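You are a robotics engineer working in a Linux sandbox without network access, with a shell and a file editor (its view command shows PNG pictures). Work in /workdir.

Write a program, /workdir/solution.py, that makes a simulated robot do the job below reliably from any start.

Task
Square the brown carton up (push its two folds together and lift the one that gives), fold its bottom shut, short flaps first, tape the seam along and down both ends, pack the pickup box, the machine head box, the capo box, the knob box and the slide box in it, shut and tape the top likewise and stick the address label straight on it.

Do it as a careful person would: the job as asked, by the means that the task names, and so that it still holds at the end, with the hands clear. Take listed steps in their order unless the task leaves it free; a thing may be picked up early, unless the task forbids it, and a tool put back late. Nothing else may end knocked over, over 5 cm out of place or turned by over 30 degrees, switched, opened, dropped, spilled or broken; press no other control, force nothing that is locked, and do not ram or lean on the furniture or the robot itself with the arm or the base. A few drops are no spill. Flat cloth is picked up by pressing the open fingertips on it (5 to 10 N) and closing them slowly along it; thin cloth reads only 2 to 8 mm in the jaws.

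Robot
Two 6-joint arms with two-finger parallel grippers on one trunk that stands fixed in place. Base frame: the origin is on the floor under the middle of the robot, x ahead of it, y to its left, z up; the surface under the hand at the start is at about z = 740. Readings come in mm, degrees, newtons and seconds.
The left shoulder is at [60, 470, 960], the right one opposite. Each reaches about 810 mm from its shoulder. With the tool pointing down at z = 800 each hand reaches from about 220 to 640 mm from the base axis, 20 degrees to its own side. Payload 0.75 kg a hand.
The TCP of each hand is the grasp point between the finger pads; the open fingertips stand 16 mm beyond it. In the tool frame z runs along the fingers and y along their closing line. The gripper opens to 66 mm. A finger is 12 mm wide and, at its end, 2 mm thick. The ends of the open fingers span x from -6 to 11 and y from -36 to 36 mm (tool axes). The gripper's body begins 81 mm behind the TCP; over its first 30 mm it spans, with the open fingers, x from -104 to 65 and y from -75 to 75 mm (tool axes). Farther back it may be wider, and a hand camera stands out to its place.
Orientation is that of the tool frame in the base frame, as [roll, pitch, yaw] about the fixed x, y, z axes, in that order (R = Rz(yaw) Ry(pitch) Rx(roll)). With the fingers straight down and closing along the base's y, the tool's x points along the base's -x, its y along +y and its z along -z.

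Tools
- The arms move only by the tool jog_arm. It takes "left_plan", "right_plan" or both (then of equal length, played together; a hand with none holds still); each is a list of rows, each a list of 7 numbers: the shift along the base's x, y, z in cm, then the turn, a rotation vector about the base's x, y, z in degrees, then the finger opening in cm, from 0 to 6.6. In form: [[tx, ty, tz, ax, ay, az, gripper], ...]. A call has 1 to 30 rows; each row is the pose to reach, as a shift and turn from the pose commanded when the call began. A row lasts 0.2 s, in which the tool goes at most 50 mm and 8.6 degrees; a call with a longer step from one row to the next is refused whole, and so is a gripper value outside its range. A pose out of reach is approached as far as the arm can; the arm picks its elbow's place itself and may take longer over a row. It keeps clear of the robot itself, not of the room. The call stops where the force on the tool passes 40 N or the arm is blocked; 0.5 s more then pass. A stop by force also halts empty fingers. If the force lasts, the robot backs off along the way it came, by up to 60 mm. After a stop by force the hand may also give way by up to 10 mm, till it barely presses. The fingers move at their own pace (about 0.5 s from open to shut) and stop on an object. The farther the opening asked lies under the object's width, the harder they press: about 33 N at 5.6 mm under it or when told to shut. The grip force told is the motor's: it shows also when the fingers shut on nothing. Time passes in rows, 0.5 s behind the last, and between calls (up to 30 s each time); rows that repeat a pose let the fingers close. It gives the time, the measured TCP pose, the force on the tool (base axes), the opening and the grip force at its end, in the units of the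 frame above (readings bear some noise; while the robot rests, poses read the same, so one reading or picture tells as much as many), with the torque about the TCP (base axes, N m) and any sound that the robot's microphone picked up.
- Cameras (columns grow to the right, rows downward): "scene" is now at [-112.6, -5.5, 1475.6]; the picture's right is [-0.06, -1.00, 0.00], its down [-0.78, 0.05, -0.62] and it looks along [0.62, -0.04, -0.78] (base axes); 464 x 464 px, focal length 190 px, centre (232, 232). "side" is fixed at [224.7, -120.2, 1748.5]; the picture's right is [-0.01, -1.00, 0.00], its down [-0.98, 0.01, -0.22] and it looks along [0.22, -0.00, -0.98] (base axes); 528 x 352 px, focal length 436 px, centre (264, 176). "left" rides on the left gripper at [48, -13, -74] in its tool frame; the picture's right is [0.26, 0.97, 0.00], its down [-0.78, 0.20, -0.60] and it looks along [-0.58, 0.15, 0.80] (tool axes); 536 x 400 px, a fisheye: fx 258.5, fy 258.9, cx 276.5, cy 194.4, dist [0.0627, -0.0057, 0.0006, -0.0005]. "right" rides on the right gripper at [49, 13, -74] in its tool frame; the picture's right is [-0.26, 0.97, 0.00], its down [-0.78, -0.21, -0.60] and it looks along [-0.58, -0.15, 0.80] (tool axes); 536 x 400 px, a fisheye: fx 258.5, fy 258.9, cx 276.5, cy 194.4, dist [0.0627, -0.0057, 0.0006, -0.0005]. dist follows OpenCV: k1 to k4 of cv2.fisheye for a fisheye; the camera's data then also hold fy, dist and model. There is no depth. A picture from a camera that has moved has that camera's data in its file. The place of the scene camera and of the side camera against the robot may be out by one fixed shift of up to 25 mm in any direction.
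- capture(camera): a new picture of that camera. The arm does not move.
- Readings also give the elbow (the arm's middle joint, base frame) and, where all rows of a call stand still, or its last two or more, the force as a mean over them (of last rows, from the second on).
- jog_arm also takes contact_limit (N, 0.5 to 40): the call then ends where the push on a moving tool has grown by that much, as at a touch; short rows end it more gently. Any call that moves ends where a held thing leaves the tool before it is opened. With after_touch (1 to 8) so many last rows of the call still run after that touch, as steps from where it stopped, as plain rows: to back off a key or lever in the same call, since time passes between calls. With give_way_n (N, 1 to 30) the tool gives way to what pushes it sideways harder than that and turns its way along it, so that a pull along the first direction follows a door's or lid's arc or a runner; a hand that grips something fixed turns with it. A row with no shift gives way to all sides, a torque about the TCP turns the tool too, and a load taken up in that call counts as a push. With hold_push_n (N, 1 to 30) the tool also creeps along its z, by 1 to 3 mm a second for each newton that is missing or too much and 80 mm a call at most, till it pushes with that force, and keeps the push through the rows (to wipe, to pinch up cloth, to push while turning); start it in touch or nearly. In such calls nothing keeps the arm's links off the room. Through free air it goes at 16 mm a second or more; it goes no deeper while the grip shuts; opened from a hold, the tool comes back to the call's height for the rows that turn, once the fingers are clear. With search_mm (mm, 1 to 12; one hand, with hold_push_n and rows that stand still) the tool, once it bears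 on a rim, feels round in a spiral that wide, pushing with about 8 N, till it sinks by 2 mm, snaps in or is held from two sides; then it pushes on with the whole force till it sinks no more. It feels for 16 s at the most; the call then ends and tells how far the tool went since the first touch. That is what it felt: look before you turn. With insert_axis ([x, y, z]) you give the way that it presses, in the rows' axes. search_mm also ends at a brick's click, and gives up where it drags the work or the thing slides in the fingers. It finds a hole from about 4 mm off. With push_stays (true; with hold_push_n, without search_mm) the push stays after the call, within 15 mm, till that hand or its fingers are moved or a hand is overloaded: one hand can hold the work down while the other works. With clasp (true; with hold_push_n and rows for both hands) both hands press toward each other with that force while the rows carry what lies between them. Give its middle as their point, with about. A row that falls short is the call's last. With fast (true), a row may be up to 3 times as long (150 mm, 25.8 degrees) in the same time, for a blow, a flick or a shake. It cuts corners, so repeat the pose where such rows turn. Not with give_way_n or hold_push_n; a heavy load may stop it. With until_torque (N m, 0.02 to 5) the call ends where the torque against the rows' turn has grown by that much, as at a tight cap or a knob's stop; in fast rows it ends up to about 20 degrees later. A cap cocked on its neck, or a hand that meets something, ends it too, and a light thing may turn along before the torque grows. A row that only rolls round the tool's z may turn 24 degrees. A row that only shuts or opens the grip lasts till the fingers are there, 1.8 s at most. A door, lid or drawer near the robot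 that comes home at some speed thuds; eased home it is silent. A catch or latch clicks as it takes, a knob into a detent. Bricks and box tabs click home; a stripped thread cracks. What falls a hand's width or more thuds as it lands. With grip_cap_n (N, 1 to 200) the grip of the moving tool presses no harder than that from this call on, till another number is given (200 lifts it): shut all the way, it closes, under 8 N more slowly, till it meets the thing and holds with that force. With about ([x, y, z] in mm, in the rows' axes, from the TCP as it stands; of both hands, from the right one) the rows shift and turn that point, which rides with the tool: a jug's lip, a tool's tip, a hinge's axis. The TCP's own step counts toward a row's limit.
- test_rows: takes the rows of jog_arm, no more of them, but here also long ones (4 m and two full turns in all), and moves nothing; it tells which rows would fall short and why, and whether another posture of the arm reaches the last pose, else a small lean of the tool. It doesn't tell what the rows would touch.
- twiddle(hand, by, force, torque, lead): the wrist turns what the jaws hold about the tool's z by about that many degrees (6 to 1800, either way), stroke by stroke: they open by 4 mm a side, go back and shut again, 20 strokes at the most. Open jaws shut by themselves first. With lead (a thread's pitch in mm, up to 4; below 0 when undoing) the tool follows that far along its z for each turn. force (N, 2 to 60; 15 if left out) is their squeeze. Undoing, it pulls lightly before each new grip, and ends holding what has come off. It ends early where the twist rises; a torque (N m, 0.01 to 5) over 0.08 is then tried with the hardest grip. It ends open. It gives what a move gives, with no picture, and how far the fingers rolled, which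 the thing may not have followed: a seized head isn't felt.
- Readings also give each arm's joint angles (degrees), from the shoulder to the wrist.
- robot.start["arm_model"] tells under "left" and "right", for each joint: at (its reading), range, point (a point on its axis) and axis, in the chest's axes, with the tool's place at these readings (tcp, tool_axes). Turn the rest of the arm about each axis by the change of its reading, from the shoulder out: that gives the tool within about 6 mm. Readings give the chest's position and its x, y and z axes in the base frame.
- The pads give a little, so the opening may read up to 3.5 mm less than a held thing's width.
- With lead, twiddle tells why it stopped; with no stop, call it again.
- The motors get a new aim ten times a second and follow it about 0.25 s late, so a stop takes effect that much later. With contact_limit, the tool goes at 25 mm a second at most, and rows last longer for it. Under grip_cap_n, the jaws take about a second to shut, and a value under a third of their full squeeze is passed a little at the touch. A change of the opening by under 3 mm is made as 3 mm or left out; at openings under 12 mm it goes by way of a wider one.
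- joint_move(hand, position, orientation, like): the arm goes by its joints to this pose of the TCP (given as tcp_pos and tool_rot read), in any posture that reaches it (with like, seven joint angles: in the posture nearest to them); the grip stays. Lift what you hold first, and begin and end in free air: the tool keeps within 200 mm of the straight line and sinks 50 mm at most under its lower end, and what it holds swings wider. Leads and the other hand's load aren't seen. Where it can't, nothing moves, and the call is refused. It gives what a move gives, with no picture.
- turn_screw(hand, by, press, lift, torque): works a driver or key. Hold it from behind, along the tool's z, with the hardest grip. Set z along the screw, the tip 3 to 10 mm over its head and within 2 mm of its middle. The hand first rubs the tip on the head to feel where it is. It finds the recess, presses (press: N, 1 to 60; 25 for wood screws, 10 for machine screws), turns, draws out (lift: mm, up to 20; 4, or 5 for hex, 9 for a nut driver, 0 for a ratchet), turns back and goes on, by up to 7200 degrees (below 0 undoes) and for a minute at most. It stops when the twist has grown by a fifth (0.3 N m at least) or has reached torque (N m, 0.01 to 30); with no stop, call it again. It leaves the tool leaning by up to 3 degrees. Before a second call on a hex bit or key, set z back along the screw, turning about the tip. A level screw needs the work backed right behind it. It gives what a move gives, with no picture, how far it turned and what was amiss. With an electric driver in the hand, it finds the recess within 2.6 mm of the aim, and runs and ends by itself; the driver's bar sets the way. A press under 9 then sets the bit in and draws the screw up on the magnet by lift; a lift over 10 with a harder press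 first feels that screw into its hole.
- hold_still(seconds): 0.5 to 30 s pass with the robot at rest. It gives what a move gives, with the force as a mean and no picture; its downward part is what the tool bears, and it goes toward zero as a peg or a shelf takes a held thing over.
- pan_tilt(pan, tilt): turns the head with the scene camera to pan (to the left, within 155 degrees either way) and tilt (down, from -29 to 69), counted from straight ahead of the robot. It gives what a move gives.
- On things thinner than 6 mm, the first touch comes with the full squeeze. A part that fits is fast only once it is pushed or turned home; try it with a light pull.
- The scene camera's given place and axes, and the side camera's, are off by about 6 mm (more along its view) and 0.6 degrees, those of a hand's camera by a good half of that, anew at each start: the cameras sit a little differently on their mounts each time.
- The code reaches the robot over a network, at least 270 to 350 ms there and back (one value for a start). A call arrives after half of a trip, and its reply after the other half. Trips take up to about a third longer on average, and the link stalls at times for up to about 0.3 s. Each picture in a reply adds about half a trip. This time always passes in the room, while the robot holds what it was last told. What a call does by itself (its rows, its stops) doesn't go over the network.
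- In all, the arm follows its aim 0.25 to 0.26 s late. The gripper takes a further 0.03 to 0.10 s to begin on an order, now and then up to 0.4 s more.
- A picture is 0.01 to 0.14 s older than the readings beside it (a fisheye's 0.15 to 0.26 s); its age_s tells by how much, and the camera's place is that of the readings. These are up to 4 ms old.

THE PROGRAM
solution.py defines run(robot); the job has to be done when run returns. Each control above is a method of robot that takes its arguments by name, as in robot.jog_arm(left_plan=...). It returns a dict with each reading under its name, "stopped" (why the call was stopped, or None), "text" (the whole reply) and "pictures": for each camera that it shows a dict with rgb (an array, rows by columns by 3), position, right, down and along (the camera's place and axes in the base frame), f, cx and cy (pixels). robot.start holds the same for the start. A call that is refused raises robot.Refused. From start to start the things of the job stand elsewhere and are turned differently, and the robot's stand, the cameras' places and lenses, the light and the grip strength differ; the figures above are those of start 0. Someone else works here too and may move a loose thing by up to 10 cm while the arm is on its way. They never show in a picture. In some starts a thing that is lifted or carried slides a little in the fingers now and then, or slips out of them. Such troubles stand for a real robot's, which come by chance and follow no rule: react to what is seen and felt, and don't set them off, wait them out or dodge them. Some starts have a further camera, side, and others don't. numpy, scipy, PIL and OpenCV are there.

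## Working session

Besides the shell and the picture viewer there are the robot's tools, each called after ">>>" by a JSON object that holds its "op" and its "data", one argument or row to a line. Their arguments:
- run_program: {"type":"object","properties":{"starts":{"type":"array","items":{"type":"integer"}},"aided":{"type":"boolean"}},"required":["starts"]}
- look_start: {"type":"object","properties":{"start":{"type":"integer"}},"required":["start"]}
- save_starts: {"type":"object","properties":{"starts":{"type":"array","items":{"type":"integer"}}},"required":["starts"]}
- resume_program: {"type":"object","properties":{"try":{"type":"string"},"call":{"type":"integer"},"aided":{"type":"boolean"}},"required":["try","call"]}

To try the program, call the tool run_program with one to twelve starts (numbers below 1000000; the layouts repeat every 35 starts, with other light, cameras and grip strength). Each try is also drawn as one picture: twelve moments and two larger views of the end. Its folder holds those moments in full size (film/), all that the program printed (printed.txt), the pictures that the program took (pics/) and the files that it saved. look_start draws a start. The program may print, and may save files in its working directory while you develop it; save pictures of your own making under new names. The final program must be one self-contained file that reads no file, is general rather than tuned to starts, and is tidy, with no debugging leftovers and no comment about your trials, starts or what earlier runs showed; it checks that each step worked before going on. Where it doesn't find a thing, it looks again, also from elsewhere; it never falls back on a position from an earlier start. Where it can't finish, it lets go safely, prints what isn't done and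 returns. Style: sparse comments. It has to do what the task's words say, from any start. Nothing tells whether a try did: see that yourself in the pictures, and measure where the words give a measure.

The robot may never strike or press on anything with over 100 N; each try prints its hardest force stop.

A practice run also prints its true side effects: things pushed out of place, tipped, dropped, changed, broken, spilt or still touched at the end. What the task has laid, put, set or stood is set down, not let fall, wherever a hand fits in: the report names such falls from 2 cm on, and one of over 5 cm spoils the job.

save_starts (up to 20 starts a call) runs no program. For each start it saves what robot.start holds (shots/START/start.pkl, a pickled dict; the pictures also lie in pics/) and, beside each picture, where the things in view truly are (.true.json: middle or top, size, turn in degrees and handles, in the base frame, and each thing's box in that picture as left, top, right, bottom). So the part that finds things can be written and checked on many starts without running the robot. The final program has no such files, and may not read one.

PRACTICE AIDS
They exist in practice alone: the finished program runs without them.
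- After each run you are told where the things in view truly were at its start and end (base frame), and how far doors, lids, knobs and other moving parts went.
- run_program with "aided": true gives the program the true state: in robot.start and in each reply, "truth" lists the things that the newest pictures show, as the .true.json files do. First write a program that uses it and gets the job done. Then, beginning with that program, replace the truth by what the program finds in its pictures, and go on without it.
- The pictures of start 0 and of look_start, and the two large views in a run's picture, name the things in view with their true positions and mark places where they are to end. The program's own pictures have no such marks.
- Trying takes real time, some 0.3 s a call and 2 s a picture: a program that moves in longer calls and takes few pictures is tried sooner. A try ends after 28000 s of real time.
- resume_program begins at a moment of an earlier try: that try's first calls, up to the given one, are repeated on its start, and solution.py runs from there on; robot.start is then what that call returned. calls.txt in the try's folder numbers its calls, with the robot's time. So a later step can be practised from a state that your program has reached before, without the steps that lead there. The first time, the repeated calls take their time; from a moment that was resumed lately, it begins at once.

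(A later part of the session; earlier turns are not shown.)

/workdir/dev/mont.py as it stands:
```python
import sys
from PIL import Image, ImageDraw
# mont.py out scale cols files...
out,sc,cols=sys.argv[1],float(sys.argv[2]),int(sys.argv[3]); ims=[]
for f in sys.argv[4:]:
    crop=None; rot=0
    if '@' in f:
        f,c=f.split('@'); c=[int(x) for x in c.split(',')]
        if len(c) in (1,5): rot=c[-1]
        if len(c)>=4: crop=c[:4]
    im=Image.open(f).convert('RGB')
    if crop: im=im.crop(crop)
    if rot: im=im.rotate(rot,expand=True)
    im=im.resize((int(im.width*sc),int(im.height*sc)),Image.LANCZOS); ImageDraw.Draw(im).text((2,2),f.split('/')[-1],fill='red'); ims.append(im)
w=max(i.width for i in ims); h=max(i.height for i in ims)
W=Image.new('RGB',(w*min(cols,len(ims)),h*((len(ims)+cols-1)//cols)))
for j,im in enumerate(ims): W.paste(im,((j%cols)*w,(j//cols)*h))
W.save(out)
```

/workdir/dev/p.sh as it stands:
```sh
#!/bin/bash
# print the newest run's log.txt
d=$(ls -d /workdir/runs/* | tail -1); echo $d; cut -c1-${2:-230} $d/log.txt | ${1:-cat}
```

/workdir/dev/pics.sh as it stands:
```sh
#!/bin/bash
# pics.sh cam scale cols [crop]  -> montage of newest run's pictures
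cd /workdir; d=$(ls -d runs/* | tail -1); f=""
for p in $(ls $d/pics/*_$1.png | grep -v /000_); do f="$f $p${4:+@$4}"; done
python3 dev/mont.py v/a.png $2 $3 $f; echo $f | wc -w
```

```bash
cd /workdir; dev/p.sh | sed 's/[a-z]*tf=[-0-9.]* //g;s/ e\[[^]]*\]//g'; dev/pics.sh left 0.75 4 180
```

```text
/workdir/runs/024_start20
firm t166 r[ 492.3 -182.4  902. ] F[-3.5 -2.4 17.4] w46.5 | C[450, -77, 742] yaw-70 tilt0 bbf=0 bw=87.8 fbf=0.3 lbf=0 lw=92.2 rbf=-0.7 rw=92.2 
[ 82.4  17.  117.3  92.9 -58.8 -49.5]
flap45 t179 l[311.8 -25.2 822.2] F[-4.5  7.5  1.9] w0.0 r[ 493.7 -184.1  902. ] F[-3.5 -3.3 18.7] w46.3 | C[450, -77, 742] yaw-70 tilt0 bbf=0 bw=88.6 fbf=0.3 lbf=36.6 lw=91.5 rbf=-0.7 rtf=
  back-10 t181 | C[450, -77, 742] yaw-70 tilt0 bbf=0 bw=88.5 fbf=0.3 lbf=15.6 lw=91.5 rbf=-0.7 rw=91.5 
flap90 t185 l[351.5 -37.  823.7] F[-4.4  4.1  1.9] w0.0 r[ 494.  -184.1  902.1] F[-1.  -1.8 17.1] w46.3 | C[451, -76, 742] yaw-70 tilt0 bbf=0 bw=88.6 fbf=0.3 lbf=74.5 lw=91.4 rbf=-0.7 rtf=
CHECKPOINT f90 89
  back5 t189 | C[452, -76, 742] yaw-70 tilt0 bbf=0 bw=88.7 fbf=0.3 lbf=37.4 lw=91.4 rbf=-0.7 rw=91.4 
flap115 t193 l[372.  -26.8 822.7] F[-2.3 -6.4 -4.2] w0.0 r[ 495.1 -184.3  902.1] F[ 0.7 -1.5 16.7] w46.0 | C[454, -74, 742] yaw-72 tilt0 bbf=-0.4 bw=89.3 fbf=0.3 lbf=90.5 lw=90.8 rbf=-0.7 
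CHECKPOINT f115 92
  back30 t197 | C[455, -74, 742] yaw-72 tilt0 bbf=-0.5 bw=89.3 fbf=0.3 lbf=46.8 lw=90.7 rbf=-0.7 rw=90.7 
flap135 t201 l[384.8 -12.6 823.3] F[-1.1 -6.8 -3.9] w0.0 r[ 496.2 -184.9  902.2] F[ 1.6 -0.7 17. ] w46.3 | C[461, -72, 742] yaw-75 tilt0 bbf=-0.7 bw=89.7 fbf=0.3 lbf=95.7 lw=90.3 rbf=-0.7 
CHECKPOINT f135 95
  back50 t205 | C[461, -71, 742] yaw-75 tilt0 bbf=-1 bw=89.8 fbf=0.3 lbf=51.7 lw=90.2 rbf=-0.7 rw=90.2 
CHECKPOINT c 98
STOP stopped in row 4 (right hand): the held thing left the tool; the commanded pose is now the measured one []
ease t209 r[ 497.3 -195.   903.5] F[2.8 2.8 5.1] w44.7 | C[460, -73, 742] yaw-76 tilt0 bbf=-1 bw=93.2 fbf=-0.1 lbf=51.7 lw=86.8 rbf=-0.7 rw=86.8 
ease t211 r[ 504.4 -216.1  912.6] F[ 0.6  0.4 -2. ] w44.1 | C[460, -78, 742] yaw-76 tilt1 bbf=-1 bw=94.4 fbf=-1.8 lbf=51.6 lw=85.6 rbf=-0.7 rw=85.6 
off t214 r[ 517.9 -253.4  933.7] F[-0.2  0.7 -2.1] w44.1 | C[460, -78, 742] yaw-76 tilt1 bbf=-1 bw=94.4 fbf=-1.8 lbf=51.6 lw=85.6 rbf=-0.7 rw=85.6 
7
```

View /workdir/v/a.png

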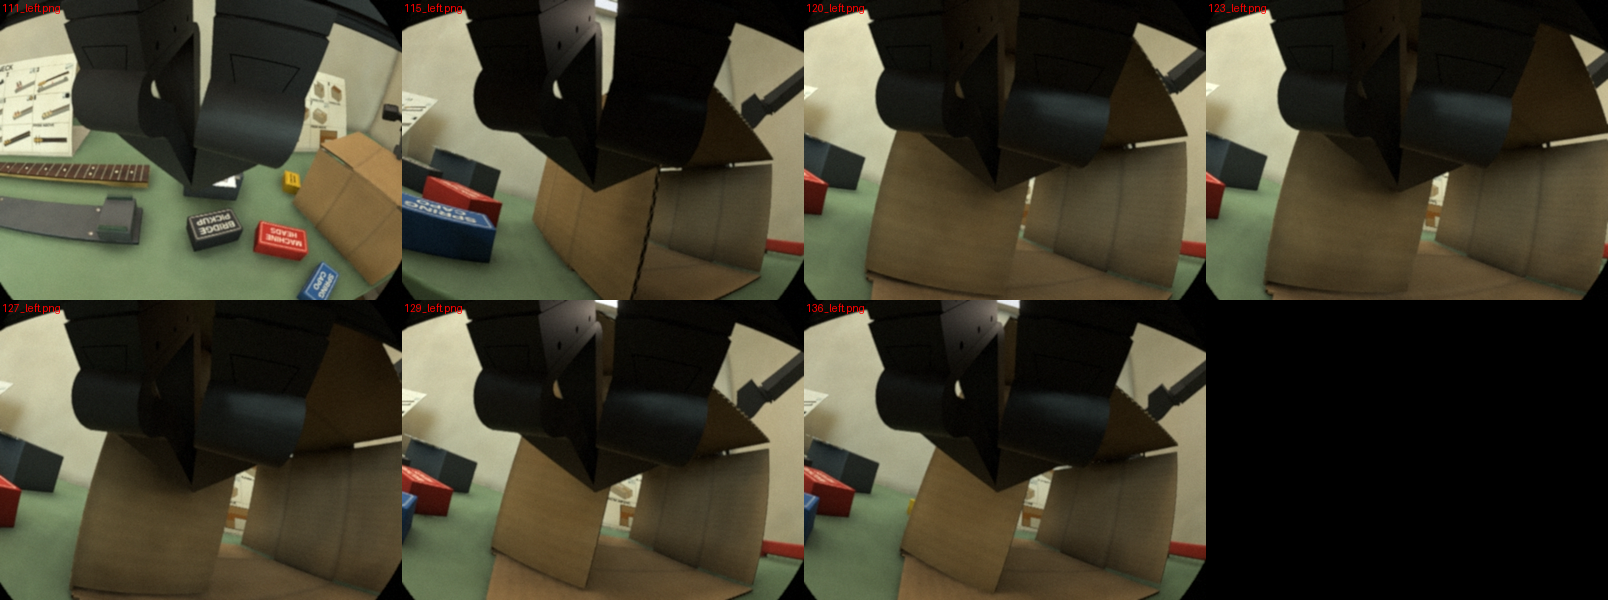

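```bash
cd /workdir; ls; ls dev; cat dev/core.py
```

```text
__pycache__
dev
pics
runs
shots
solution.py
start0
v
aid.py
an1.py
an2.py
an3.py
an4.py
an5.py
an6.py
an7.py
an8.py
base.py
cam.py
cart.py
ck.py
core.py
dry.py
e1.py
e10.py
e11.py
e12.py
e2.py
e3.py
e4.py
e5.py
e6.py
e7.py
e8.py
e9.py
gunlib.py
kin.py
lib0.py
mk.sh
mont.py
ortho.py
p.sh
pics.sh
import re
import time

import cv2
import numpy as np
from scipy import ndimage
from scipy.optimize import least_squares, minimize
from scipy.spatial.transform import Rotation


class Trouble(Exception):
    """A step failed in a way that the program can't mend."""


# ---------------------------------------------------------------- geometry

def V(*a):
    return np.array(a, float)


EX, EY, EZ = np.eye(3)
TABLE = 740.0


def unit(v):
    v = np.asarray(v, float)
    return v / np.linalg.norm(v)


def sind(a):
    return np.sin(np.radians(a))


def cosd(a):
    return np.cos(np.radians(a))


def wrap(a, period=360.0):
    return (a + period / 2) % period - period / 2


def heading(v):
    return np.degrees(np.arctan2(v[1], v[0]))


def Rx(a):
    c, s = cosd(a), sind(a)
    return np.array([[1, 0, 0], [0, c, -s], [0, s, c]])


def Ry(a):
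    c, s = cosd(a), sind(a)
    return np.array([[c, 0, s], [0, 1, 0], [-s, 0, c]])


def Rz(a):
    c, s = cosd(a), sind(a)
    return np.array([[c, -s, 0], [s, c, 0], [0, 0, 1]])


def turn(v):
    return cv2.Rodrigues(np.radians(np.asarray(v, float)))[0]


def turn_of(R):
    return Rotation.from_matrix(R).as_rotvec(degrees=True)


def axes(z, x=None, y=None):
    z = unit(z)
    x = unit(np.cross(y, z)) if x is None else unit(x - z * np.dot(x, z))
    return np.stack([x, np.cross(z, x), z], 1)


class Pose:
    def __init__(self, p=(0, 0, 0), R=np.eye(3)):
        self.p, self.R = np.array(p, float), np.array(R, float)

    def __matmul__(self, other):
        if isinstance(other, Pose):
            return Pose(self.p + self.R @ other.p, self.R @ other.R)
        return np.asarray(other, float) @ self.R.T + self.p

    def __add__(self, shift):
        return Pose(self.p + shift, self.R)

    def inv(self):
        return Pose(-self.R.T @ self.p, self.R.T)

    def toward(self, other, t):
        return Pose(self.p + (other.p - self.p) * t, turn(turn_of(other.R @ self.R.T) * t) @ self.R)

    def gap(self, other):
        return np.linalg.norm(other.p - self.p), np.linalg.norm(turn_of(other.R @ self.R.T))

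    def turned(self, by, about):
        R = turn(by)
        return Pose(about + R @ (self.p - about), R @ self.R)


def pointing(head, lean, roll=0.0):
    """Tool axes: fingers leaning from straight down toward a heading, rolled about themselves."""
    return Rz(head) @ Ry(180 - lean) @ Rz(roll)


# ---------------------------------------------------------------- arms

UPPER, FORE, HAND, CRANK = 305.85, 300.0, 199.8, 11.23
Q_LOW, Q_HIGH = V(-173, -102, 26, -172, -102, -171), V(173, 68, 175, 172, 123, 171)
SAG = V(0, 0.567, 0.245, 2.19, 1.02, 3.0)
STICTION = V(0.19, 0.45, 0.32, 0.15, 0.26, 0.3)
HAND_BALLS = np.array([[0, 0, -160, 42], [0, 0, -120, 42], [0, 50, -96, 34], [0, -50, -96, 34], [-83, 0, -125, 34],
                       [-45, 0, -110, 26], [52, 0, -76, 22], [0, 0, -55, 34], [0, 0, -22, 18], [2, 0, 6, 10]], float)


def clearance(a, b):
    return (np.linalg.norm(a[:, None, :3] - b[None, :, :3], axis=2) - a[:, None, 3] - b[None, :, 3]).min()


class Arm:
    def __init__(self, name, start):
        self.name = name
        self.side = 1.0 if name == "left" else -1.0
        self.shoulder = V(60, 470 * self.side, 960)
        self.offset, self.shift = np.zeros(6), np.zeros(3)
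        self.way, self.trim = np.zeros(6), np.zeros(6)
        self.load = 0.0
        self.read(start)
        self.grip = 0.0 if start[name + '_grip_force'] > 5 else min(self.width, 66.0)
        self.q = self.q_now
        self.sent = self.fk(self.q + self.lead(self.q, self.way))

    def read(self, reply):
        self.q_now = np.array(reply[self.name + "_joint angles"], float)[[0, 1, 3, 4, 5, 6]]
        self.raw = Pose(reply[self.name + "_tcp_pos"],
                        Rotation.from_euler("xyz", reply[self.name + "_tool_rot"], degrees=True).as_matrix())
        self.force = np.array(reply[self.name + "_contact_force"], float)
        self.moment = np.array(reply[self.name + "_moment"], float)
        self.width = reply[self.name + "_gripper_width"]

    @property
    def now(self):
        return self.true(self.q_now) @ self.fk(self.q_now).inv() @ self.raw

    @property
    def aim(self):
        return self.true(self.q)

    def true(self, q):
        return self.fk(q + self.offset) + self.shift

    def chain(self, q):
        s = -self.side
        A = Rz(s * q[0])
        elbow = self.shoulder + A @ Ry(q[1] + CRANK) @ EZ * UPPER
        B = A @ Ry(q[1] + q[2] - 90)
        wrist = elbow + B[:, 0] * FORE
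        C = B @ Rx(s * q[3])
        D = C @ Ry(q[4]) @ Rx(s * q[5])
        spin = np.array([s * EZ, A[:, 1], A[:, 1], s * B[:, 0], C[:, 1], s * D[:, 0]])
        return Pose(wrist + D[:, 0] * HAND, D @ Ry(90)), elbow, wrist, spin

    def fk(self, q):
        return self.chain(q)[0]

    def balls(self, q):
        """The arm as balls: rows of x, y, z, radius."""
        tool, elbow, wrist, _ = self.chain(q + self.offset)
        t = np.linspace(0, 1, 7)[1:, None]
        points = np.vstack([self.shoulder + (elbow - self.shoulder) * t, elbow + (wrist - elbow) * t,
                            tool @ HAND_BALLS[:, :3]])
        return np.column_stack([points + self.shift, np.r_[[48] * 6, [40] * 6, HAND_BALLS[:, 3]]])

    def postures(self, pose):
        raw = pose + -self.shift
        s = -self.side
        d = raw.p - raw.R[:, 2] * HAND - self.shoulder
        r, D = np.hypot(d[0], d[1]), np.linalg.norm(d)
        if D > UPPER + FORE - 1 or r < 60:
            return []
        a = np.degrees(np.arctan2(r, d[2]) - np.arccos((UPPER ** 2 + D * D - FORE ** 2) / (2 * UPPER * D)))
        f = np.degrees(np.arctan2(UPPER * cosd(a) - d[2], r - UPPER * sind(a)))
        M = (Rz(heading(d)) @ Ry(f)).T @ raw.R @ Ry(-90)
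        found = []
        for k in (1, -1):
            q = V(s * heading(d), a - CRANK, f + 90 - a + CRANK,
                  s * np.degrees(np.arctan2(k * M[1, 0], -k * M[2, 0])),
                  k * np.degrees(np.arccos(np.clip(M[0, 0], -1, 1))),
                  s * np.degrees(np.arctan2(k * M[0, 1], k * M[0, 2]))) - self.offset
            if np.all(q >= Q_LOW) and np.all(q <= Q_HIGH):
                found.append(q)
        return found

    def ik(self, pose, near):
        return min(self.postures(pose), key=lambda q: np.abs(q - near).max(), default=None)

    def lead(self, q, way):
        """What to add to the joint angles so that the soft, sticky joints come to rest at q."""
        tool, elbow, wrist, spin = self.chain(q)
        pivots = np.array([self.shoulder, self.shoulder, elbow, wrist, wrist, wrist])
        lever = lambda p: np.cross(spin, p - pivots)[:, 2] / 1000
        moment = (1 + self.load) * lever(tool.p) + 3.65 * lever(wrist) - 0.038 * np.cross(spin, tool.R[:, 0])[:, 2]
        moment[1] += 1.56 * lever(elbow)[1]
        sag = -moment * SAG
        return self.trim - sag + way * (STICTION + 0.56 * np.abs(sag))

    def follow(self, poses, start=None, points=None):
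        """Joint angles along poses, or None where the arm can't follow them in one posture."""
        q, path = self.q if start is None else start, []
        for pose in poses:
            nxt = self.ik(pose, q)
            if nxt is None or np.abs(nxt - q).max() > 45:
                return None
            path.append(nxt)
            q = nxt
        return path


class Rig:
    def __init__(self, robot):
        self.robot = robot
        self.left, self.right = Arm("left", robot.start), Arm("right", robot.start)
        self.arms = (self.left, self.right)
        self.reply = robot.start

    def take(self, reply):
        self.reply = reply
        for arm in self.arms:
            arm.read(reply)
        return reply

    def resync(self, arm):
        arm.q = arm.q_now
        arm.sent = arm.fk(arm.q + arm.lead(arm.q, arm.way))

    def play(self, tracks, carrying=False, **options):
        """Run joint tracks {arm: [(q, grip)]} of one length. Tells why they stopped, if they did."""
        last, steps = {arm: (arm.q, arm.way, arm.sent, arm.grip) for arm in tracks}, []
        for goals in zip(*tracks.values()):
            step = {}
            for arm, (q, grip) in zip(tracks, goals):
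                way = np.clip(last[arm][1] + (q - last[arm][0]) / 0.15, -1, 1)
                step[arm] = (q, way, arm.fk(q + arm.lead(q, way)), grip)
            parts = int(max(max(np.divide(last[arm][2].gap(step[arm][2]), (48, 8.3))) for arm in tracks)) + 1
            steps += [{arm: (q, way, last[arm][2].toward(pose, (i + 1) / parts), grip)
                       for arm, (q, way, pose, grip) in step.items()} for i in range(parts)]
            last = step
        for first in range(0, len(steps), 30):
            batch = steps[first:first + 30]
            plans = {arm.name + "_plan": [[*((pose.p - arm.sent.p) / 10).tolist(),
                                           *turn_of(pose.R @ arm.sent.R.T).tolist(), float(grip) / 10]
                                          for _, _, pose, grip in (step[arm] for step in batch)] for arm in tracks}
            reply = self.take(self.robot.jog_arm(**plans, **options))
            stop = reply["stopped"]
            for arm in tracks:
                arm.q, arm.way, arm.sent, arm.grip = batch[-1][arm]
                if arm.name + " hand out of reach" in reply["text"]:
                    stop = stop or "out of reach"
            if stop:
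                for arm in tracks:
                    self.resync(arm)
                    if "commanded pose is now the measured" in stop:
                        arm.sent = arm.raw
                log('STOP', stop, [l for l in reply['text'].split('\n') if 'reach' in l])
                row = re.search(r"row (\d+).*left the tool", stop)
                if row and not carrying:
                    rest = steps[first + int(row.group(1)):] or steps[-1:]
                    return self.play({arm: [(step[arm][0], step[arm][3]) for step in rest] for arm in tracks}, **options)
                return stop
        return None

    def move(self, ways, step=25.0, swing=6.0, **options):
        """Straight moves through way points: {arm: [pose or (pose, grip)]}, the lists of one length."""
        ways = {arm: way if isinstance(way, list) else [way] for arm, way in ways.items()}
        at = {arm: (arm.aim, arm.grip) for arm in ways}
        poses, grips = {arm: [] for arm in ways}, {arm: [] for arm in ways}
        for k in range(len(next(iter(ways.values())))):
            goal = {arm: way[k] if isinstance(way[k], tuple) else (way[k], at[arm][1]) for arm, way in ways.items()}
            count = max(1, *(int(np.ceil(max(np.divide(at[arm][0].gap(goal[arm][0]), (step, swing))) - 1e-6))
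                             for arm in ways))
            for arm in ways:
                poses[arm] += [at[arm][0].toward(goal[arm][0], (i + 1) / count) for i in range(count)]
                grips[arm] += [goal[arm][1]] * count
            at = goal
        tracks = {}
        for arm in ways:
            path = arm.follow(poses[arm])
            if path is None:
                raise Trouble(f"the {arm.name} arm can't reach {np.round(poses[arm][-1].p)}")
            tracks[arm] = list(zip(path, grips[arm]))
        return self.play(tracks, **options)

    def swing(self, goals, grip=None):
        """Move by the joints to {arm: q}."""
        count = 1
        for arm, q in goals.items():
            probe = [arm.fk(arm.q + (q - arm.q) * t) for t in np.linspace(0, 1, 13)]
            steps = np.array([a.gap(b) for a, b in zip(probe, probe[1:])]).max(0) * 12
            count = max(count, int(np.ceil(max(steps[0] / 30, steps[1] / 6, np.abs(q - arm.q).max() / 9))))
        return self.play({arm: [(arm.q + (q - arm.q) * (i + 1) / count, arm.grip if grip is None else grip)
                                for i in range(count)] for arm, q in goals.items()})

    def settle(self, *arms, within=1.5, tries=3):
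        """Take out what is left between the aim and the reading. For free air only."""
        for _ in range(tries):
            off = [arm for arm in arms if arm.now.gap(arm.aim)[0] > within or arm.now.gap(arm.aim)[1] > 1.0]
            if not off:
                return
            for arm in off:
                miss = arm.q - arm.q_now
                miss[np.abs(miss) < 0.07] = 0
                arm.trim = np.clip(arm.trim + 0.8 * miss, -4, 4)
                arm.way = np.where(miss == 0, arm.way, np.sign(miss))
            self.play({arm: [(arm.q, arm.grip)] for arm in off})

    def fingers(self, arm, grip, **options):
        arm.grip = grip
        self.take(self.robot.jog_arm(**{arm.name + "_plan": [[0, 0, 0, 0, 0, 0, grip / 10]]}, **options))
        return arm.width


# ---------------------------------------------------------------- cameras

class Camera:
    def __init__(self, picture):
        self.rgb = picture.get("rgb")
        u, _, vt = np.linalg.svd(np.stack([picture["right"], picture["down"], picture["along"]], 1))
        self.pose = Pose(picture["position"], u @ vt)
        self.f, self.c = V(picture["f"], picture.get("fy", picture["f"])), V(picture["cx"], picture["cy"]) - 0.5
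        self.k = np.array(picture["dist"], float) if picture.get("model") == "fisheye" else None

    def bulge(self, t):
        t2 = t * t
        return 1 + t2 * (self.k[0] + t2 * (self.k[1] + t2 * (self.k[2] + t2 * self.k[3])))

    def project(self, points):
        X = (np.asarray(points, float) - self.pose.p) @ self.pose.R
        if self.k is None:
            return X[..., :2] / np.maximum(X[..., 2:], 1e-3) * self.f + self.c
        r = np.maximum(np.hypot(X[..., 0], X[..., 1]), 1e-9)
        t = np.arctan2(r, X[..., 2])
        return X[..., :2] * (t * self.bulge(np.minimum(t, 1.6)) / r)[..., None] * self.f + self.c

    def rays(self, pixels):
        m = (np.asarray(pixels, float) - self.c) / self.f
        if self.k is None:
            X = np.concatenate([m, np.ones_like(m[..., :1])], -1)
        else:
            t = d = np.maximum(np.linalg.norm(m, axis=-1), 1e-9)
            for _ in range(8):
                t = d / self.bulge(t)
            X = np.concatenate([m * (np.sin(t) / d)[..., None], np.cos(t)[..., None]], -1)
        X = X @ self.pose.R.T
        return X / np.linalg.norm(X, axis=-1, keepdims=True)

    def on_level(self, pixels, z):
        d = self.rays(pixels)
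        return self.pose.p + d * ((z - self.pose.p[2]) / d[..., 2])[..., None]
```

```bash
cd /workdir/dev; cat aid.py cart.py gunlib.py mk.sh p.sh pics.sh dry.py
```

```text
import pickle
np.set_printoptions(precision=1,suppress=True,linewidth=200)
def truth(r): return {t['name']:t for t in r.get('truth',[])}
def cstate(r):
    T=truth(r); s=''
    c=T.get('brown carton')
    if c: s+=f"C{[int(x) for x in c['centre']]} yaw{c['yaw']:.0f} tilt{c['tilt']} "
    for n,t in sorted(T.items()):
        if 'now' in t and 'carton' in n: s+=''.join(w[0] for w in n.split()[2:])+f"={t['now']:g} "
    return s
def log(*a):
    with open('log.txt','a') as f: print(*a,file=f)
def show(rig,tag,*arms):
    log(f"{tag} t{rig.reply['clock']:.0f}",*[f"{a.name[0]}{a.now.p} e{a.now.p-a.aim.p} F{a.force} w{a.width}" for a in arms],'|',cstate(rig.reply), *[l for l in rig.reply['text'].split('\n') if 'sound' in l or 'heard' in l])
def snap(rig,*cams):
    for c in cams: r=rig.robot.capture(camera=c)
    return r
def goto(rig,goals,grip=None):
    qs={}
    for a,p in goals.items():
        qs[a]=a.ik(p,a.q)
        if qs[a] is None: raise Trouble(f'{a.name} no ik {p.p}')
    return rig.swing(qs,grip)
CAMT={'left':Pose(V(48,-13,-74),axes(V(-0.58,0.15,0.80),x=V(0.26,0.97,0))),'right':Pose(V(49,13,-74),axes(V(-0.58,-0.15,0.80),x=V(-0.26,0.97,0)))}
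def look(h,target,along,dist,up):
    return Pose(target-unit(along)*dist,axes(along,y=np.asarray(up,float)))@CAMT[h].inv()
import io, base64
class Counted:
    def __init__(s,robot,n=0): s._r=robot; s.n=n; s.start=robot.start; s.Refused=robot.Refused
    def __getattr__(s,k):
        f=getattr(s._r,k)
        def g(**kw):
            s.n+=1
            return f(**kw)
        return g
def checkpoint(name,obj,robot):
    class P(pickle.Pickler):
        def persistent_id(s,o):
            if o is robot: return 'robot'
            if isinstance(o,type) and globals().get(o.__name__) is o and o.__module__==Pose.__module__: return o.__name__
            if isinstance(o,np.ndarray) and o.dtype==np.uint8 and o.size>50000: return 'none'
    with open(f'ck_{name}.pkl','wb') as f:
        pickle.dump(robot.n,f); P(f).dump(obj)
    log('CHECKPOINT',name,robot.n)
def restore(robot):
    class U(pickle.Unpickler):
        def persistent_load(s,k): return robot if k=='robot' else None if k=='none' else globals()[k]
    f=io.BytesIO(base64.b64decode(CKPT)); robot.n=pickle.load(f)
    return U(f).load()
def sync(rig,*arms):
    for a in arms:
        a.way[:]=0; a.trim[:]=0; q=a.ik(a.now+EZ*25,a.q); s=a.fk(q+a.lead(q,a.way))
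        rig.take(rig.robot.joint_move(hand=a.name,position=s.p.tolist(),orientation=Rotation.from_matrix(s.R).as_euler('xyz',degrees=True).tolist(),like=np.insert(q,2,0).tolist())); a.q=q; a.sent=s
def tip(p,Rm): return Pose(p-Rm[:,2]*16,Rm)
def cal20(rig):
    L,R=rig.arms
    L.offset,L.shift=V(0.31,0.33,-0.47,-1.32,-0.31,-1.17),V(-3.56,-1.61,-0.31)
    R.offset,R.shift=V(0.95,-0.05,0.29,-3.31,1.71,2.29),V(6.71,3.86,0.81)
def sounds(rig): return [l for l in rig.reply['text'].split('\n') if not l.startswith(('left_','right_','clock','chest','head','left joints','right joints'))]
def view(arm,target,along,dist,zmin=800,avoid=()):
    """feasible pose whose camera sits at target-along*dist and looks roughly at target"""
    best=None
    for extra in (0,40,80,120,160,220):
      for roll in range(-180,180,20):
        for ax in (0,15,30,-15):
          for ay in (0,20,-20):
            P=look(arm.name,target,along,dist+extra,EZ if abs(unit(along)[2])<0.95 else EX)
            C=P@CAMT[arm.name]; C=C@Pose((0,0,0),Rz(roll)@Rx(-ax)@Ry(ay)); P=C@CAMT[arm.name].inv()
            pts=P@np.array([[0,36,16],[0,-36,16],[65,0,-62],[-104,0,-100],[-104,0,-150],[0,75,-81],[0,-75,-81],[0,0,-200.]])
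            if pts[:,2].min()<zmin: continue
            q=arm.ik(P,arm.q)
            if q is None or np.any(q<Q_LOW+5) or np.any(q>Q_HIGH-5): continue
            if any(clearance(arm.balls(q),b)<10 for b in avoid): continue
            cost=extra*0.5+abs(roll)*0.2+abs(ax)+abs(ay)+np.abs(q-arm.q).max()*0.1
            if best is None or cost<best[0]: best=(cost,P)
      if best: return best[1]
    raise Trouble('no view')
def dense(poses,step=25,swing=6):
    out=[poses[0]]
    for a,b in zip(poses,poses[1:]):
        n=max(1,int(np.ceil(max(np.divide(a.gap(b),(step,swing))))))
        out+=[a.toward(b,(i+1)/n) for i in range(n)]
    return out
def start_for(arm,poses):
    ok=[q for q in arm.postures(poses[0]) if arm.follow(dense(poses),q) is not None]
    return min(ok,key=lambda q:np.abs(q-arm.q).max(),default=None)
def wall(rig):
    T=truth(rig.reply)
    for n in ('left','right'):
        if f'brown carton {n} wall' in T: return T[f'brown carton {n} wall']['now']
    return 180-T['brown carton back wall']['now']
def geo(rig):
    T=truth(rig.reply); c=T['brown carton']; yaw=c['yaw']; u=Rz(yaw)@EX; c0=V(*c['centre']); c0[2]=TABLE+3.3
    return yaw,u,Rz(yaw)@EY,c0-120*u,c0+120*u,wall(rig)
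def shift_box(rig,A,name,to,yaw_to):
    t=truth(snap(rig,'side'))[name]; c=V(*t['centre'])
    head=heading(c-A.shoulder); yaw=head+wrap(t['yaw']-head,180)
    T=Pose(c+EZ*4,pointing(yaw,10))
    goto(rig,{A:T+EZ*120},66); rig.move({A:T+EZ*40}); rig.settle(A); rig.move({A:T},step=10); rig.fingers(A,0)
    U=Pose(V(*to,c[2]+5),pointing(yaw_to,10))
    rig.move({A:[T+EZ*90,U+EZ*90,U+EZ*10]}); rig.move({A:U},step=5); rig.fingers(A,66); rig.move({A:U+EZ*120})
ROLLER=V(141,-50,0); RR=12.0
def gun_at(P,n,d,phi):
    Rm=np.stack([n,-d,np.cross(d,n)],1)@Rz(-phi)
    return Pose(P-n*RR-Rm@ROLLER,Rm)
def gstate(rig,tag):
    R=rig.right; g=truth(rig.reply).get('red tape gun')
    if g: log(tag,'c',R.now.inv()@V(*g['centre']),'h',R.now.inv()@V(*g['handles'][0]),'tilt',g['tilt'],'F',R.force,'M',np.round(R.moment*100),'w',R.width,'e',R.now.p-R.aim.p,turn_of(R.now.R@R.aim.R.T),*[l for l in rig.reply['text'].split('\n') if 'sound' in l or 'heard' in l])
    else: log(tag,'no gun','F',R.force,'w',R.width)
def held(rig):
    R=rig.right; g=truth(rig.reply)['red tape gun']; T=R.now.inv(); a,b=T@V(*g['centre']),T@V(*g['handles'][0])
    d=a-b; d[1]=0; x=unit(d); Rm=np.stack([x,np.cross(np.cross(x,EY),x),np.cross(x,EY)],1)
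    return Pose(b+x*93.5+EY*18.4,Rm).inv()
#!/bin/bash
# mk.sh [-c ckpt.pkl] files...
cd /workdir/dev; CK=None
if [ "$1" = "-c" ]; then CK="'$(base64 -w0 /workdir/$2)'"; python3 -c "import pickle;print('resume at call',pickle.load(open('/workdir/$2','rb')))"; shift; shift; fi
(cat core.py aid.py; echo "CKPT=$CK"; cat "$@") > ../solution.py; python3 -m py_compile ../solution.py; cat core.py aid.py > base.py
#!/bin/bash
# print the newest run's log.txt
d=$(ls -d /workdir/runs/* | tail -1); echo $d; cut -c1-${2:-230} $d/log.txt | ${1:-cat}
#!/bin/bash
# pics.sh cam scale cols [crop]  -> montage of newest run's pictures
cd /workdir; d=$(ls -d runs/* | tail -1); f=""
for p in $(ls $d/pics/*_$1.png | grep -v /000_); do f="$f $p${4:+@$4}"; done
python3 dev/mont.py v/a.png $2 $3 $f; echo $f | wc -w
# dry run of solution.py against a kinematic mock: dry.py [start] 
import sys,os,pickle,json,runpy,numpy as np
from scipy.spatial.transform import Rotation
n=int(sys.argv[1]) if len(sys.argv)>1 else 20
os.makedirs('/tmp/dry',exist_ok=True); os.chdir('/tmp/dry')
if os.path.exists('log.txt'): os.remove('log.txt')
M=runpy.run_path('/workdir/solution.py'); G=M['run'].__globals__
start=pickle.load(open(f'/workdir/shots/{n}/start.pkl','rb'))
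T={}
for c in start['pictures']:
    for t in json.load(open(f'/workdir/shots/{n}/pics/000_{c}.true.json'))['things']: T[t['name']]=t
start['truth']=list(T.values())
class Refused(Exception): pass
class Mock:
    Refused=Refused
    def __init__(s):
        s.start=start; s.last=dict(start); s.arms={h:G['Arm'](h,start) for h in ('left','right')}
        if G.get('CKPT'):
            o=G['restore'](G['Counted'](s)); rig=getattr(o,'rig',o); s.arms={a.name:a for a in rig.arms}; s.last=dict(rig.reply); s.start=s.last
        for a in s.arms.values(): a.offset=np.zeros(6); a.shift=np.zeros(3)
    def out(s):
        r=dict(s.last); r['stopped']=None; r['text']=''; r['pictures']={}; return r
    def set(s,a,pose,near):
        q=a.ik(pose,near)
        if q is None: q=near
        a.way=np.clip(a.way+(q-a.__dict__.get('qc',q))/0.15,-1,1); a.qc=q
        a.sent=pose; a.q=q; q=q-a.lead(q,a.way); p=a.fk(q)
        s.last[a.name+'_joint angles']=np.insert(q,2,0).tolist(); s.last[a.name+'_tcp_pos']=p.p.tolist(); s.last[a.name+'_tool_rot']=Rotation.from_matrix(p.R).as_euler('xyz',degrees=True).tolist()
    def jog_arm(s,left_plan=None,right_plan=None,**kw):
        for h,plan in (('left',left_plan),('right',right_plan)):
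            if plan is None: continue
            a=s.arms[h]; base=a.sent; prev=base; s.last['clock']+=0.2*len(plan)
            for r in plan:
                pose=G['Pose'](base.p+np.array(r[:3])*10,G['turn'](r[3:6])@base.R); d,an=prev.gap(pose)
                if (d>50 or an>8.6) and not kw.get('fast'): raise Refused(f'{h} step {d:.0f} {an:.1f}')
                prev=pose; s.set(a,pose,a.q)
            c=G['clearance'](*[b.balls(b.q) for b in s.arms.values()])
            if c<15: print('arms close',round(c),h,a.fk(a.q).p)
            s.last[h+'_gripper_width']=plan[-1][6]*10
        s.last['clock']+=0.9
        return s.out()
    def joint_move(s,hand,position,orientation,like=None):
        a=s.arms[hand]; s.set(a,G['Pose'](position,Rotation.from_euler('xyz',orientation,degrees=True).as_matrix()),np.array(like)[[0,1,3,4,5,6]] if like else a.q); return s.out()
    def hold_still(s,seconds): return s.out()
    def pan_tilt(s,**k): return s.out()
    def capture(s,camera): return {'pictures':{camera:start['pictures'][camera]},'truth':s.last['truth'],'text':'','stopped':None}
m=Mock(); M['run'](m); print('dry ok, clock',round(m.last['clock']))
```

```bash
cd /workdir/dev; cat e12.py; echo ------; cat e11.py; ls /workdir/runs; cat /workdir/runs/024_start20/log.txt | cut -c1-230
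```

```text
u=Rz(-72)@EX; v=Rz(-72)@EY; c=V(449,-114,752.5)
def run(robot):
    robot=Counted(robot); rig=restore(robot); L,R=rig.arms
    hold=held(rig)
    rig.move({L:L.aim+EZ*60}); goto(rig,{L:Pose(V(350,400,1000),pointing(-20,20))})
    rig.move({R:R.aim+EZ*60})
    for name,P,d,phi,ln in (('end',c-u*40+v*35-EZ*3,-v,-10,120),('flap',c+u*260-v*112,-u,-25,140),('back',c+u*100,-u,-25,-100)):
        at=lambda s,h: gun_at(P+d*s+EZ*h,-EZ,d,phi)@hold
        q=start_for(R,[at(0,80),at(0,-20),at(ln,-20),at(ln,60)]); log(name,q)
        rig.swing({R:q})
        rig.move({R:[at(0,10)]}); rig.move({R:at(0,-18)},step=4); rig.take(robot.hold_still(seconds=2)); gstate(rig,'press')
        rig.move({R:at(ln,-18)},step=5); gstate(rig,'drawn'); log(sounds(rig))
        rig.move({R:at(ln,50)},step=5); gstate(rig,'up'); log(cstate(rig.reply)); snap(rig,'side','scene')
------
def wander(rig,robot,A,name,n,rng,zmin,out):
    for i in range(n):
        for k in range(100000):
            q=A.q+rng.uniform(-1,1,6)*(V(25,20,30,70,50,70) if i%3 else V(4,3,4,8,8,10))
            if np.any(q<Q_LOW+8) or np.any(q>Q_HIGH-8): continue
            ok=True
            for t in (0.33,0.66,1):
                p,e,w,_=A.chain(A.q+(q-A.q)*t)
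                if not((zmin if t==1 else zmin-60)<p.p[2]<1250 and 280<p.p[0]<580 and 60<A.side*p.p[1]<620 and w[2]>930 and np.linalg.norm(w-A.shoulder)<590 and np.linalg.norm(p.p-e)>330): ok=False
            if ok: break
        rig.swing({A:q})
        t=truth(rig.reply).get(name)
        out.append(dict(h=A.name,name=name,q=A.q_now,cmd=A.q,raw=(A.raw.p,A.raw.R),t=t,F=A.force,M=A.moment,stop=rig.reply['stopped']))
        pickle.dump(out,open('data.pkl','wb'))
def run(robot):
    robot=Counted(robot); rig=restore(robot); L,R=rig.arms
    rng=np.random.default_rng(2); out=[]
    t=truth(snap(rig,'side'))['capo box']; c=V(*t['centre'])
    head=heading(c-L.shoulder); yaw=head+wrap(t['yaw']-head,180)
    T=Pose(c+EZ*3,pointing(yaw,10))
    goto(rig,{L:T+EZ*100}); rig.move({L:T+EZ*40}); rig.settle(L); rig.move({L:T},step=10); rig.fingers(L,0); log(L.width)
    rig.move({L:T+EZ*200}); snap(rig,'left')
    wander(rig,robot,L,'capo box',60,rng,930,out)
    snap(rig,'left')
    goto(rig,{L:Pose(V(300,550,1050),pointing(0,0))})
    snap(rig,'right')
    wander(rig,robot,R,'red tape gun',60,rng,1060,out)
    snap(rig,'right')
003_start0
004_start0
005_start5
006_start20
007_start20
008_start20
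009_start14
010_start20
010_start55
011_start20
012_start20
013_start20
014_start20
015_start20
016_start20
017_start20
018_start20
019_start20
020_start20
021_start20
022_start20
023_start20
024_start20
firm t166 r[ 492.3 -182.4  902. ] e[ 2.5  4.8 18.4] F[-3.5 -2.4 17.4] w46.5 | C[450, -77, 742] yaw-70 tilt0 bbf=0 btf=0 bw=87.8 fbf=0.3 lbf=0 ltf=0 lw=92.2 rbf=-0.7 rtf=-0 rw=92.2 
[ 82.4  17.  117.3  92.9 -58.8 -49.5]
flap45 t179 l[311.8 -25.2 822.2] e[-4.4 -0.2 -2.1] F[-4.5  7.5  1.9] w0.0 r[ 493.7 -184.1  902. ] e[ 3.9  3.1 18.3] F[-3.5 -3.3 18.7] w46.3 | C[450, -77, 742] yaw-70 tilt0 bbf=0 btf=0 bw=88.6 fbf=0.3 lbf=36.6 lw=91.5 rbf=-0.7 rtf=
  back-10 t181 | C[450, -77, 742] yaw-70 tilt0 bbf=0 btf=0 bw=88.5 fbf=0.3 lbf=15.6 lw=91.5 rbf=-0.7 rtf=-0 rw=91.5 
flap90 t185 l[351.5 -37.  823.7] e[-6.5 -4.7 -0.6] F[-4.4  4.1  1.9] w0.0 r[ 494.  -184.1  902.1] e[ 4.2  3.1 18.5] F[-1.  -1.8 17.1] w46.3 | C[451, -76, 742] yaw-70 tilt0 bbf=0 btf=0 bw=88.6 fbf=0.3 lbf=74.5 lw=91.4 rbf=-0.7 rtf=
CHECKPOINT f90 89
  back5 t189 | C[452, -76, 742] yaw-70 tilt0 bbf=0 btf=0 bw=88.7 fbf=0.3 lbf=37.4 lw=91.4 rbf=-0.7 rtf=-0 rw=91.4 
flap115 t193 l[372.  -26.8 822.7] e[-7.7 -4.8 -1.6] F[-2.3 -6.4 -4.2] w0.0 r[ 495.1 -184.3  902.1] e[ 5.3  2.8 18.4] F[ 0.7 -1.5 16.7] w46.0 | C[454, -74, 742] yaw-72 tilt0 bbf=-0.4 btf=0 bw=89.3 fbf=0.3 lbf=90.5 lw=90.8 rbf=-0.7 
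CHECKPOINT f115 92
  back30 t197 | C[455, -74, 742] yaw-72 tilt0 bbf=-0.5 btf=0 bw=89.3 fbf=0.3 lbf=46.8 lw=90.7 rbf=-0.7 rtf=-0 rw=90.7 
flap135 t201 l[384.8 -12.6 823.3] e[-7.9 -4.9 -1. ] F[-1.1 -6.8 -3.9] w0.0 r[ 496.2 -184.9  902.2] e[ 6.3  2.3 18.5] F[ 1.6 -0.7 17. ] w46.3 | C[461, -72, 742] yaw-75 tilt0 bbf=-0.7 btf=0 bw=89.7 fbf=0.3 lbf=95.7 lw=90.3 rbf=-0.7 
CHECKPOINT f135 95
  back50 t205 | C[461, -71, 742] yaw-75 tilt0 bbf=-1 btf=0 bw=89.8 fbf=0.3 lbf=51.7 lw=90.2 rbf=-0.7 rtf=-0 rw=90.2 
CHECKPOINT c 98
STOP stopped in row 4 (right hand): the held thing left the tool; the commanded pose is now the measured one []
ease t209 r[ 497.3 -195.   903.5] e[ 3.4  3.4 13.9] F[2.8 2.8 5.1] w44.7 | C[460, -73, 742] yaw-76 tilt0 bbf=-1 btf=0 bw=93.2 fbf=-0.1 lbf=51.7 ltf=0 lw=86.8 rbf=-0.7 rtf=-0 rw=86.8 
ease t211 r[ 504.4 -216.1  912.6] e[ 3.6  1.1 13. ] F[ 0.6  0.4 -2. ] w44.1 | C[460, -78, 742] yaw-76 tilt1 bbf=-1 btf=0 bw=94.4 fbf=-1.8 lbf=51.6 ltf=0 lw=85.6 rbf=-0.7 rtf=-0 rw=85.6 
off t214 r[ 517.9 -253.4  933.7] e[ 3.5  1.4 14. ] F[-0.2  0.7 -2.1] w44.1 | C[460, -78, 742] yaw-76 tilt1 bbf=-1 btf=0 bw=94.4 fbf=-1.8 lbf=51.6 ltf=0 lw=85.6 rbf=-0.7 rtf=-0 rw=85.6 
```

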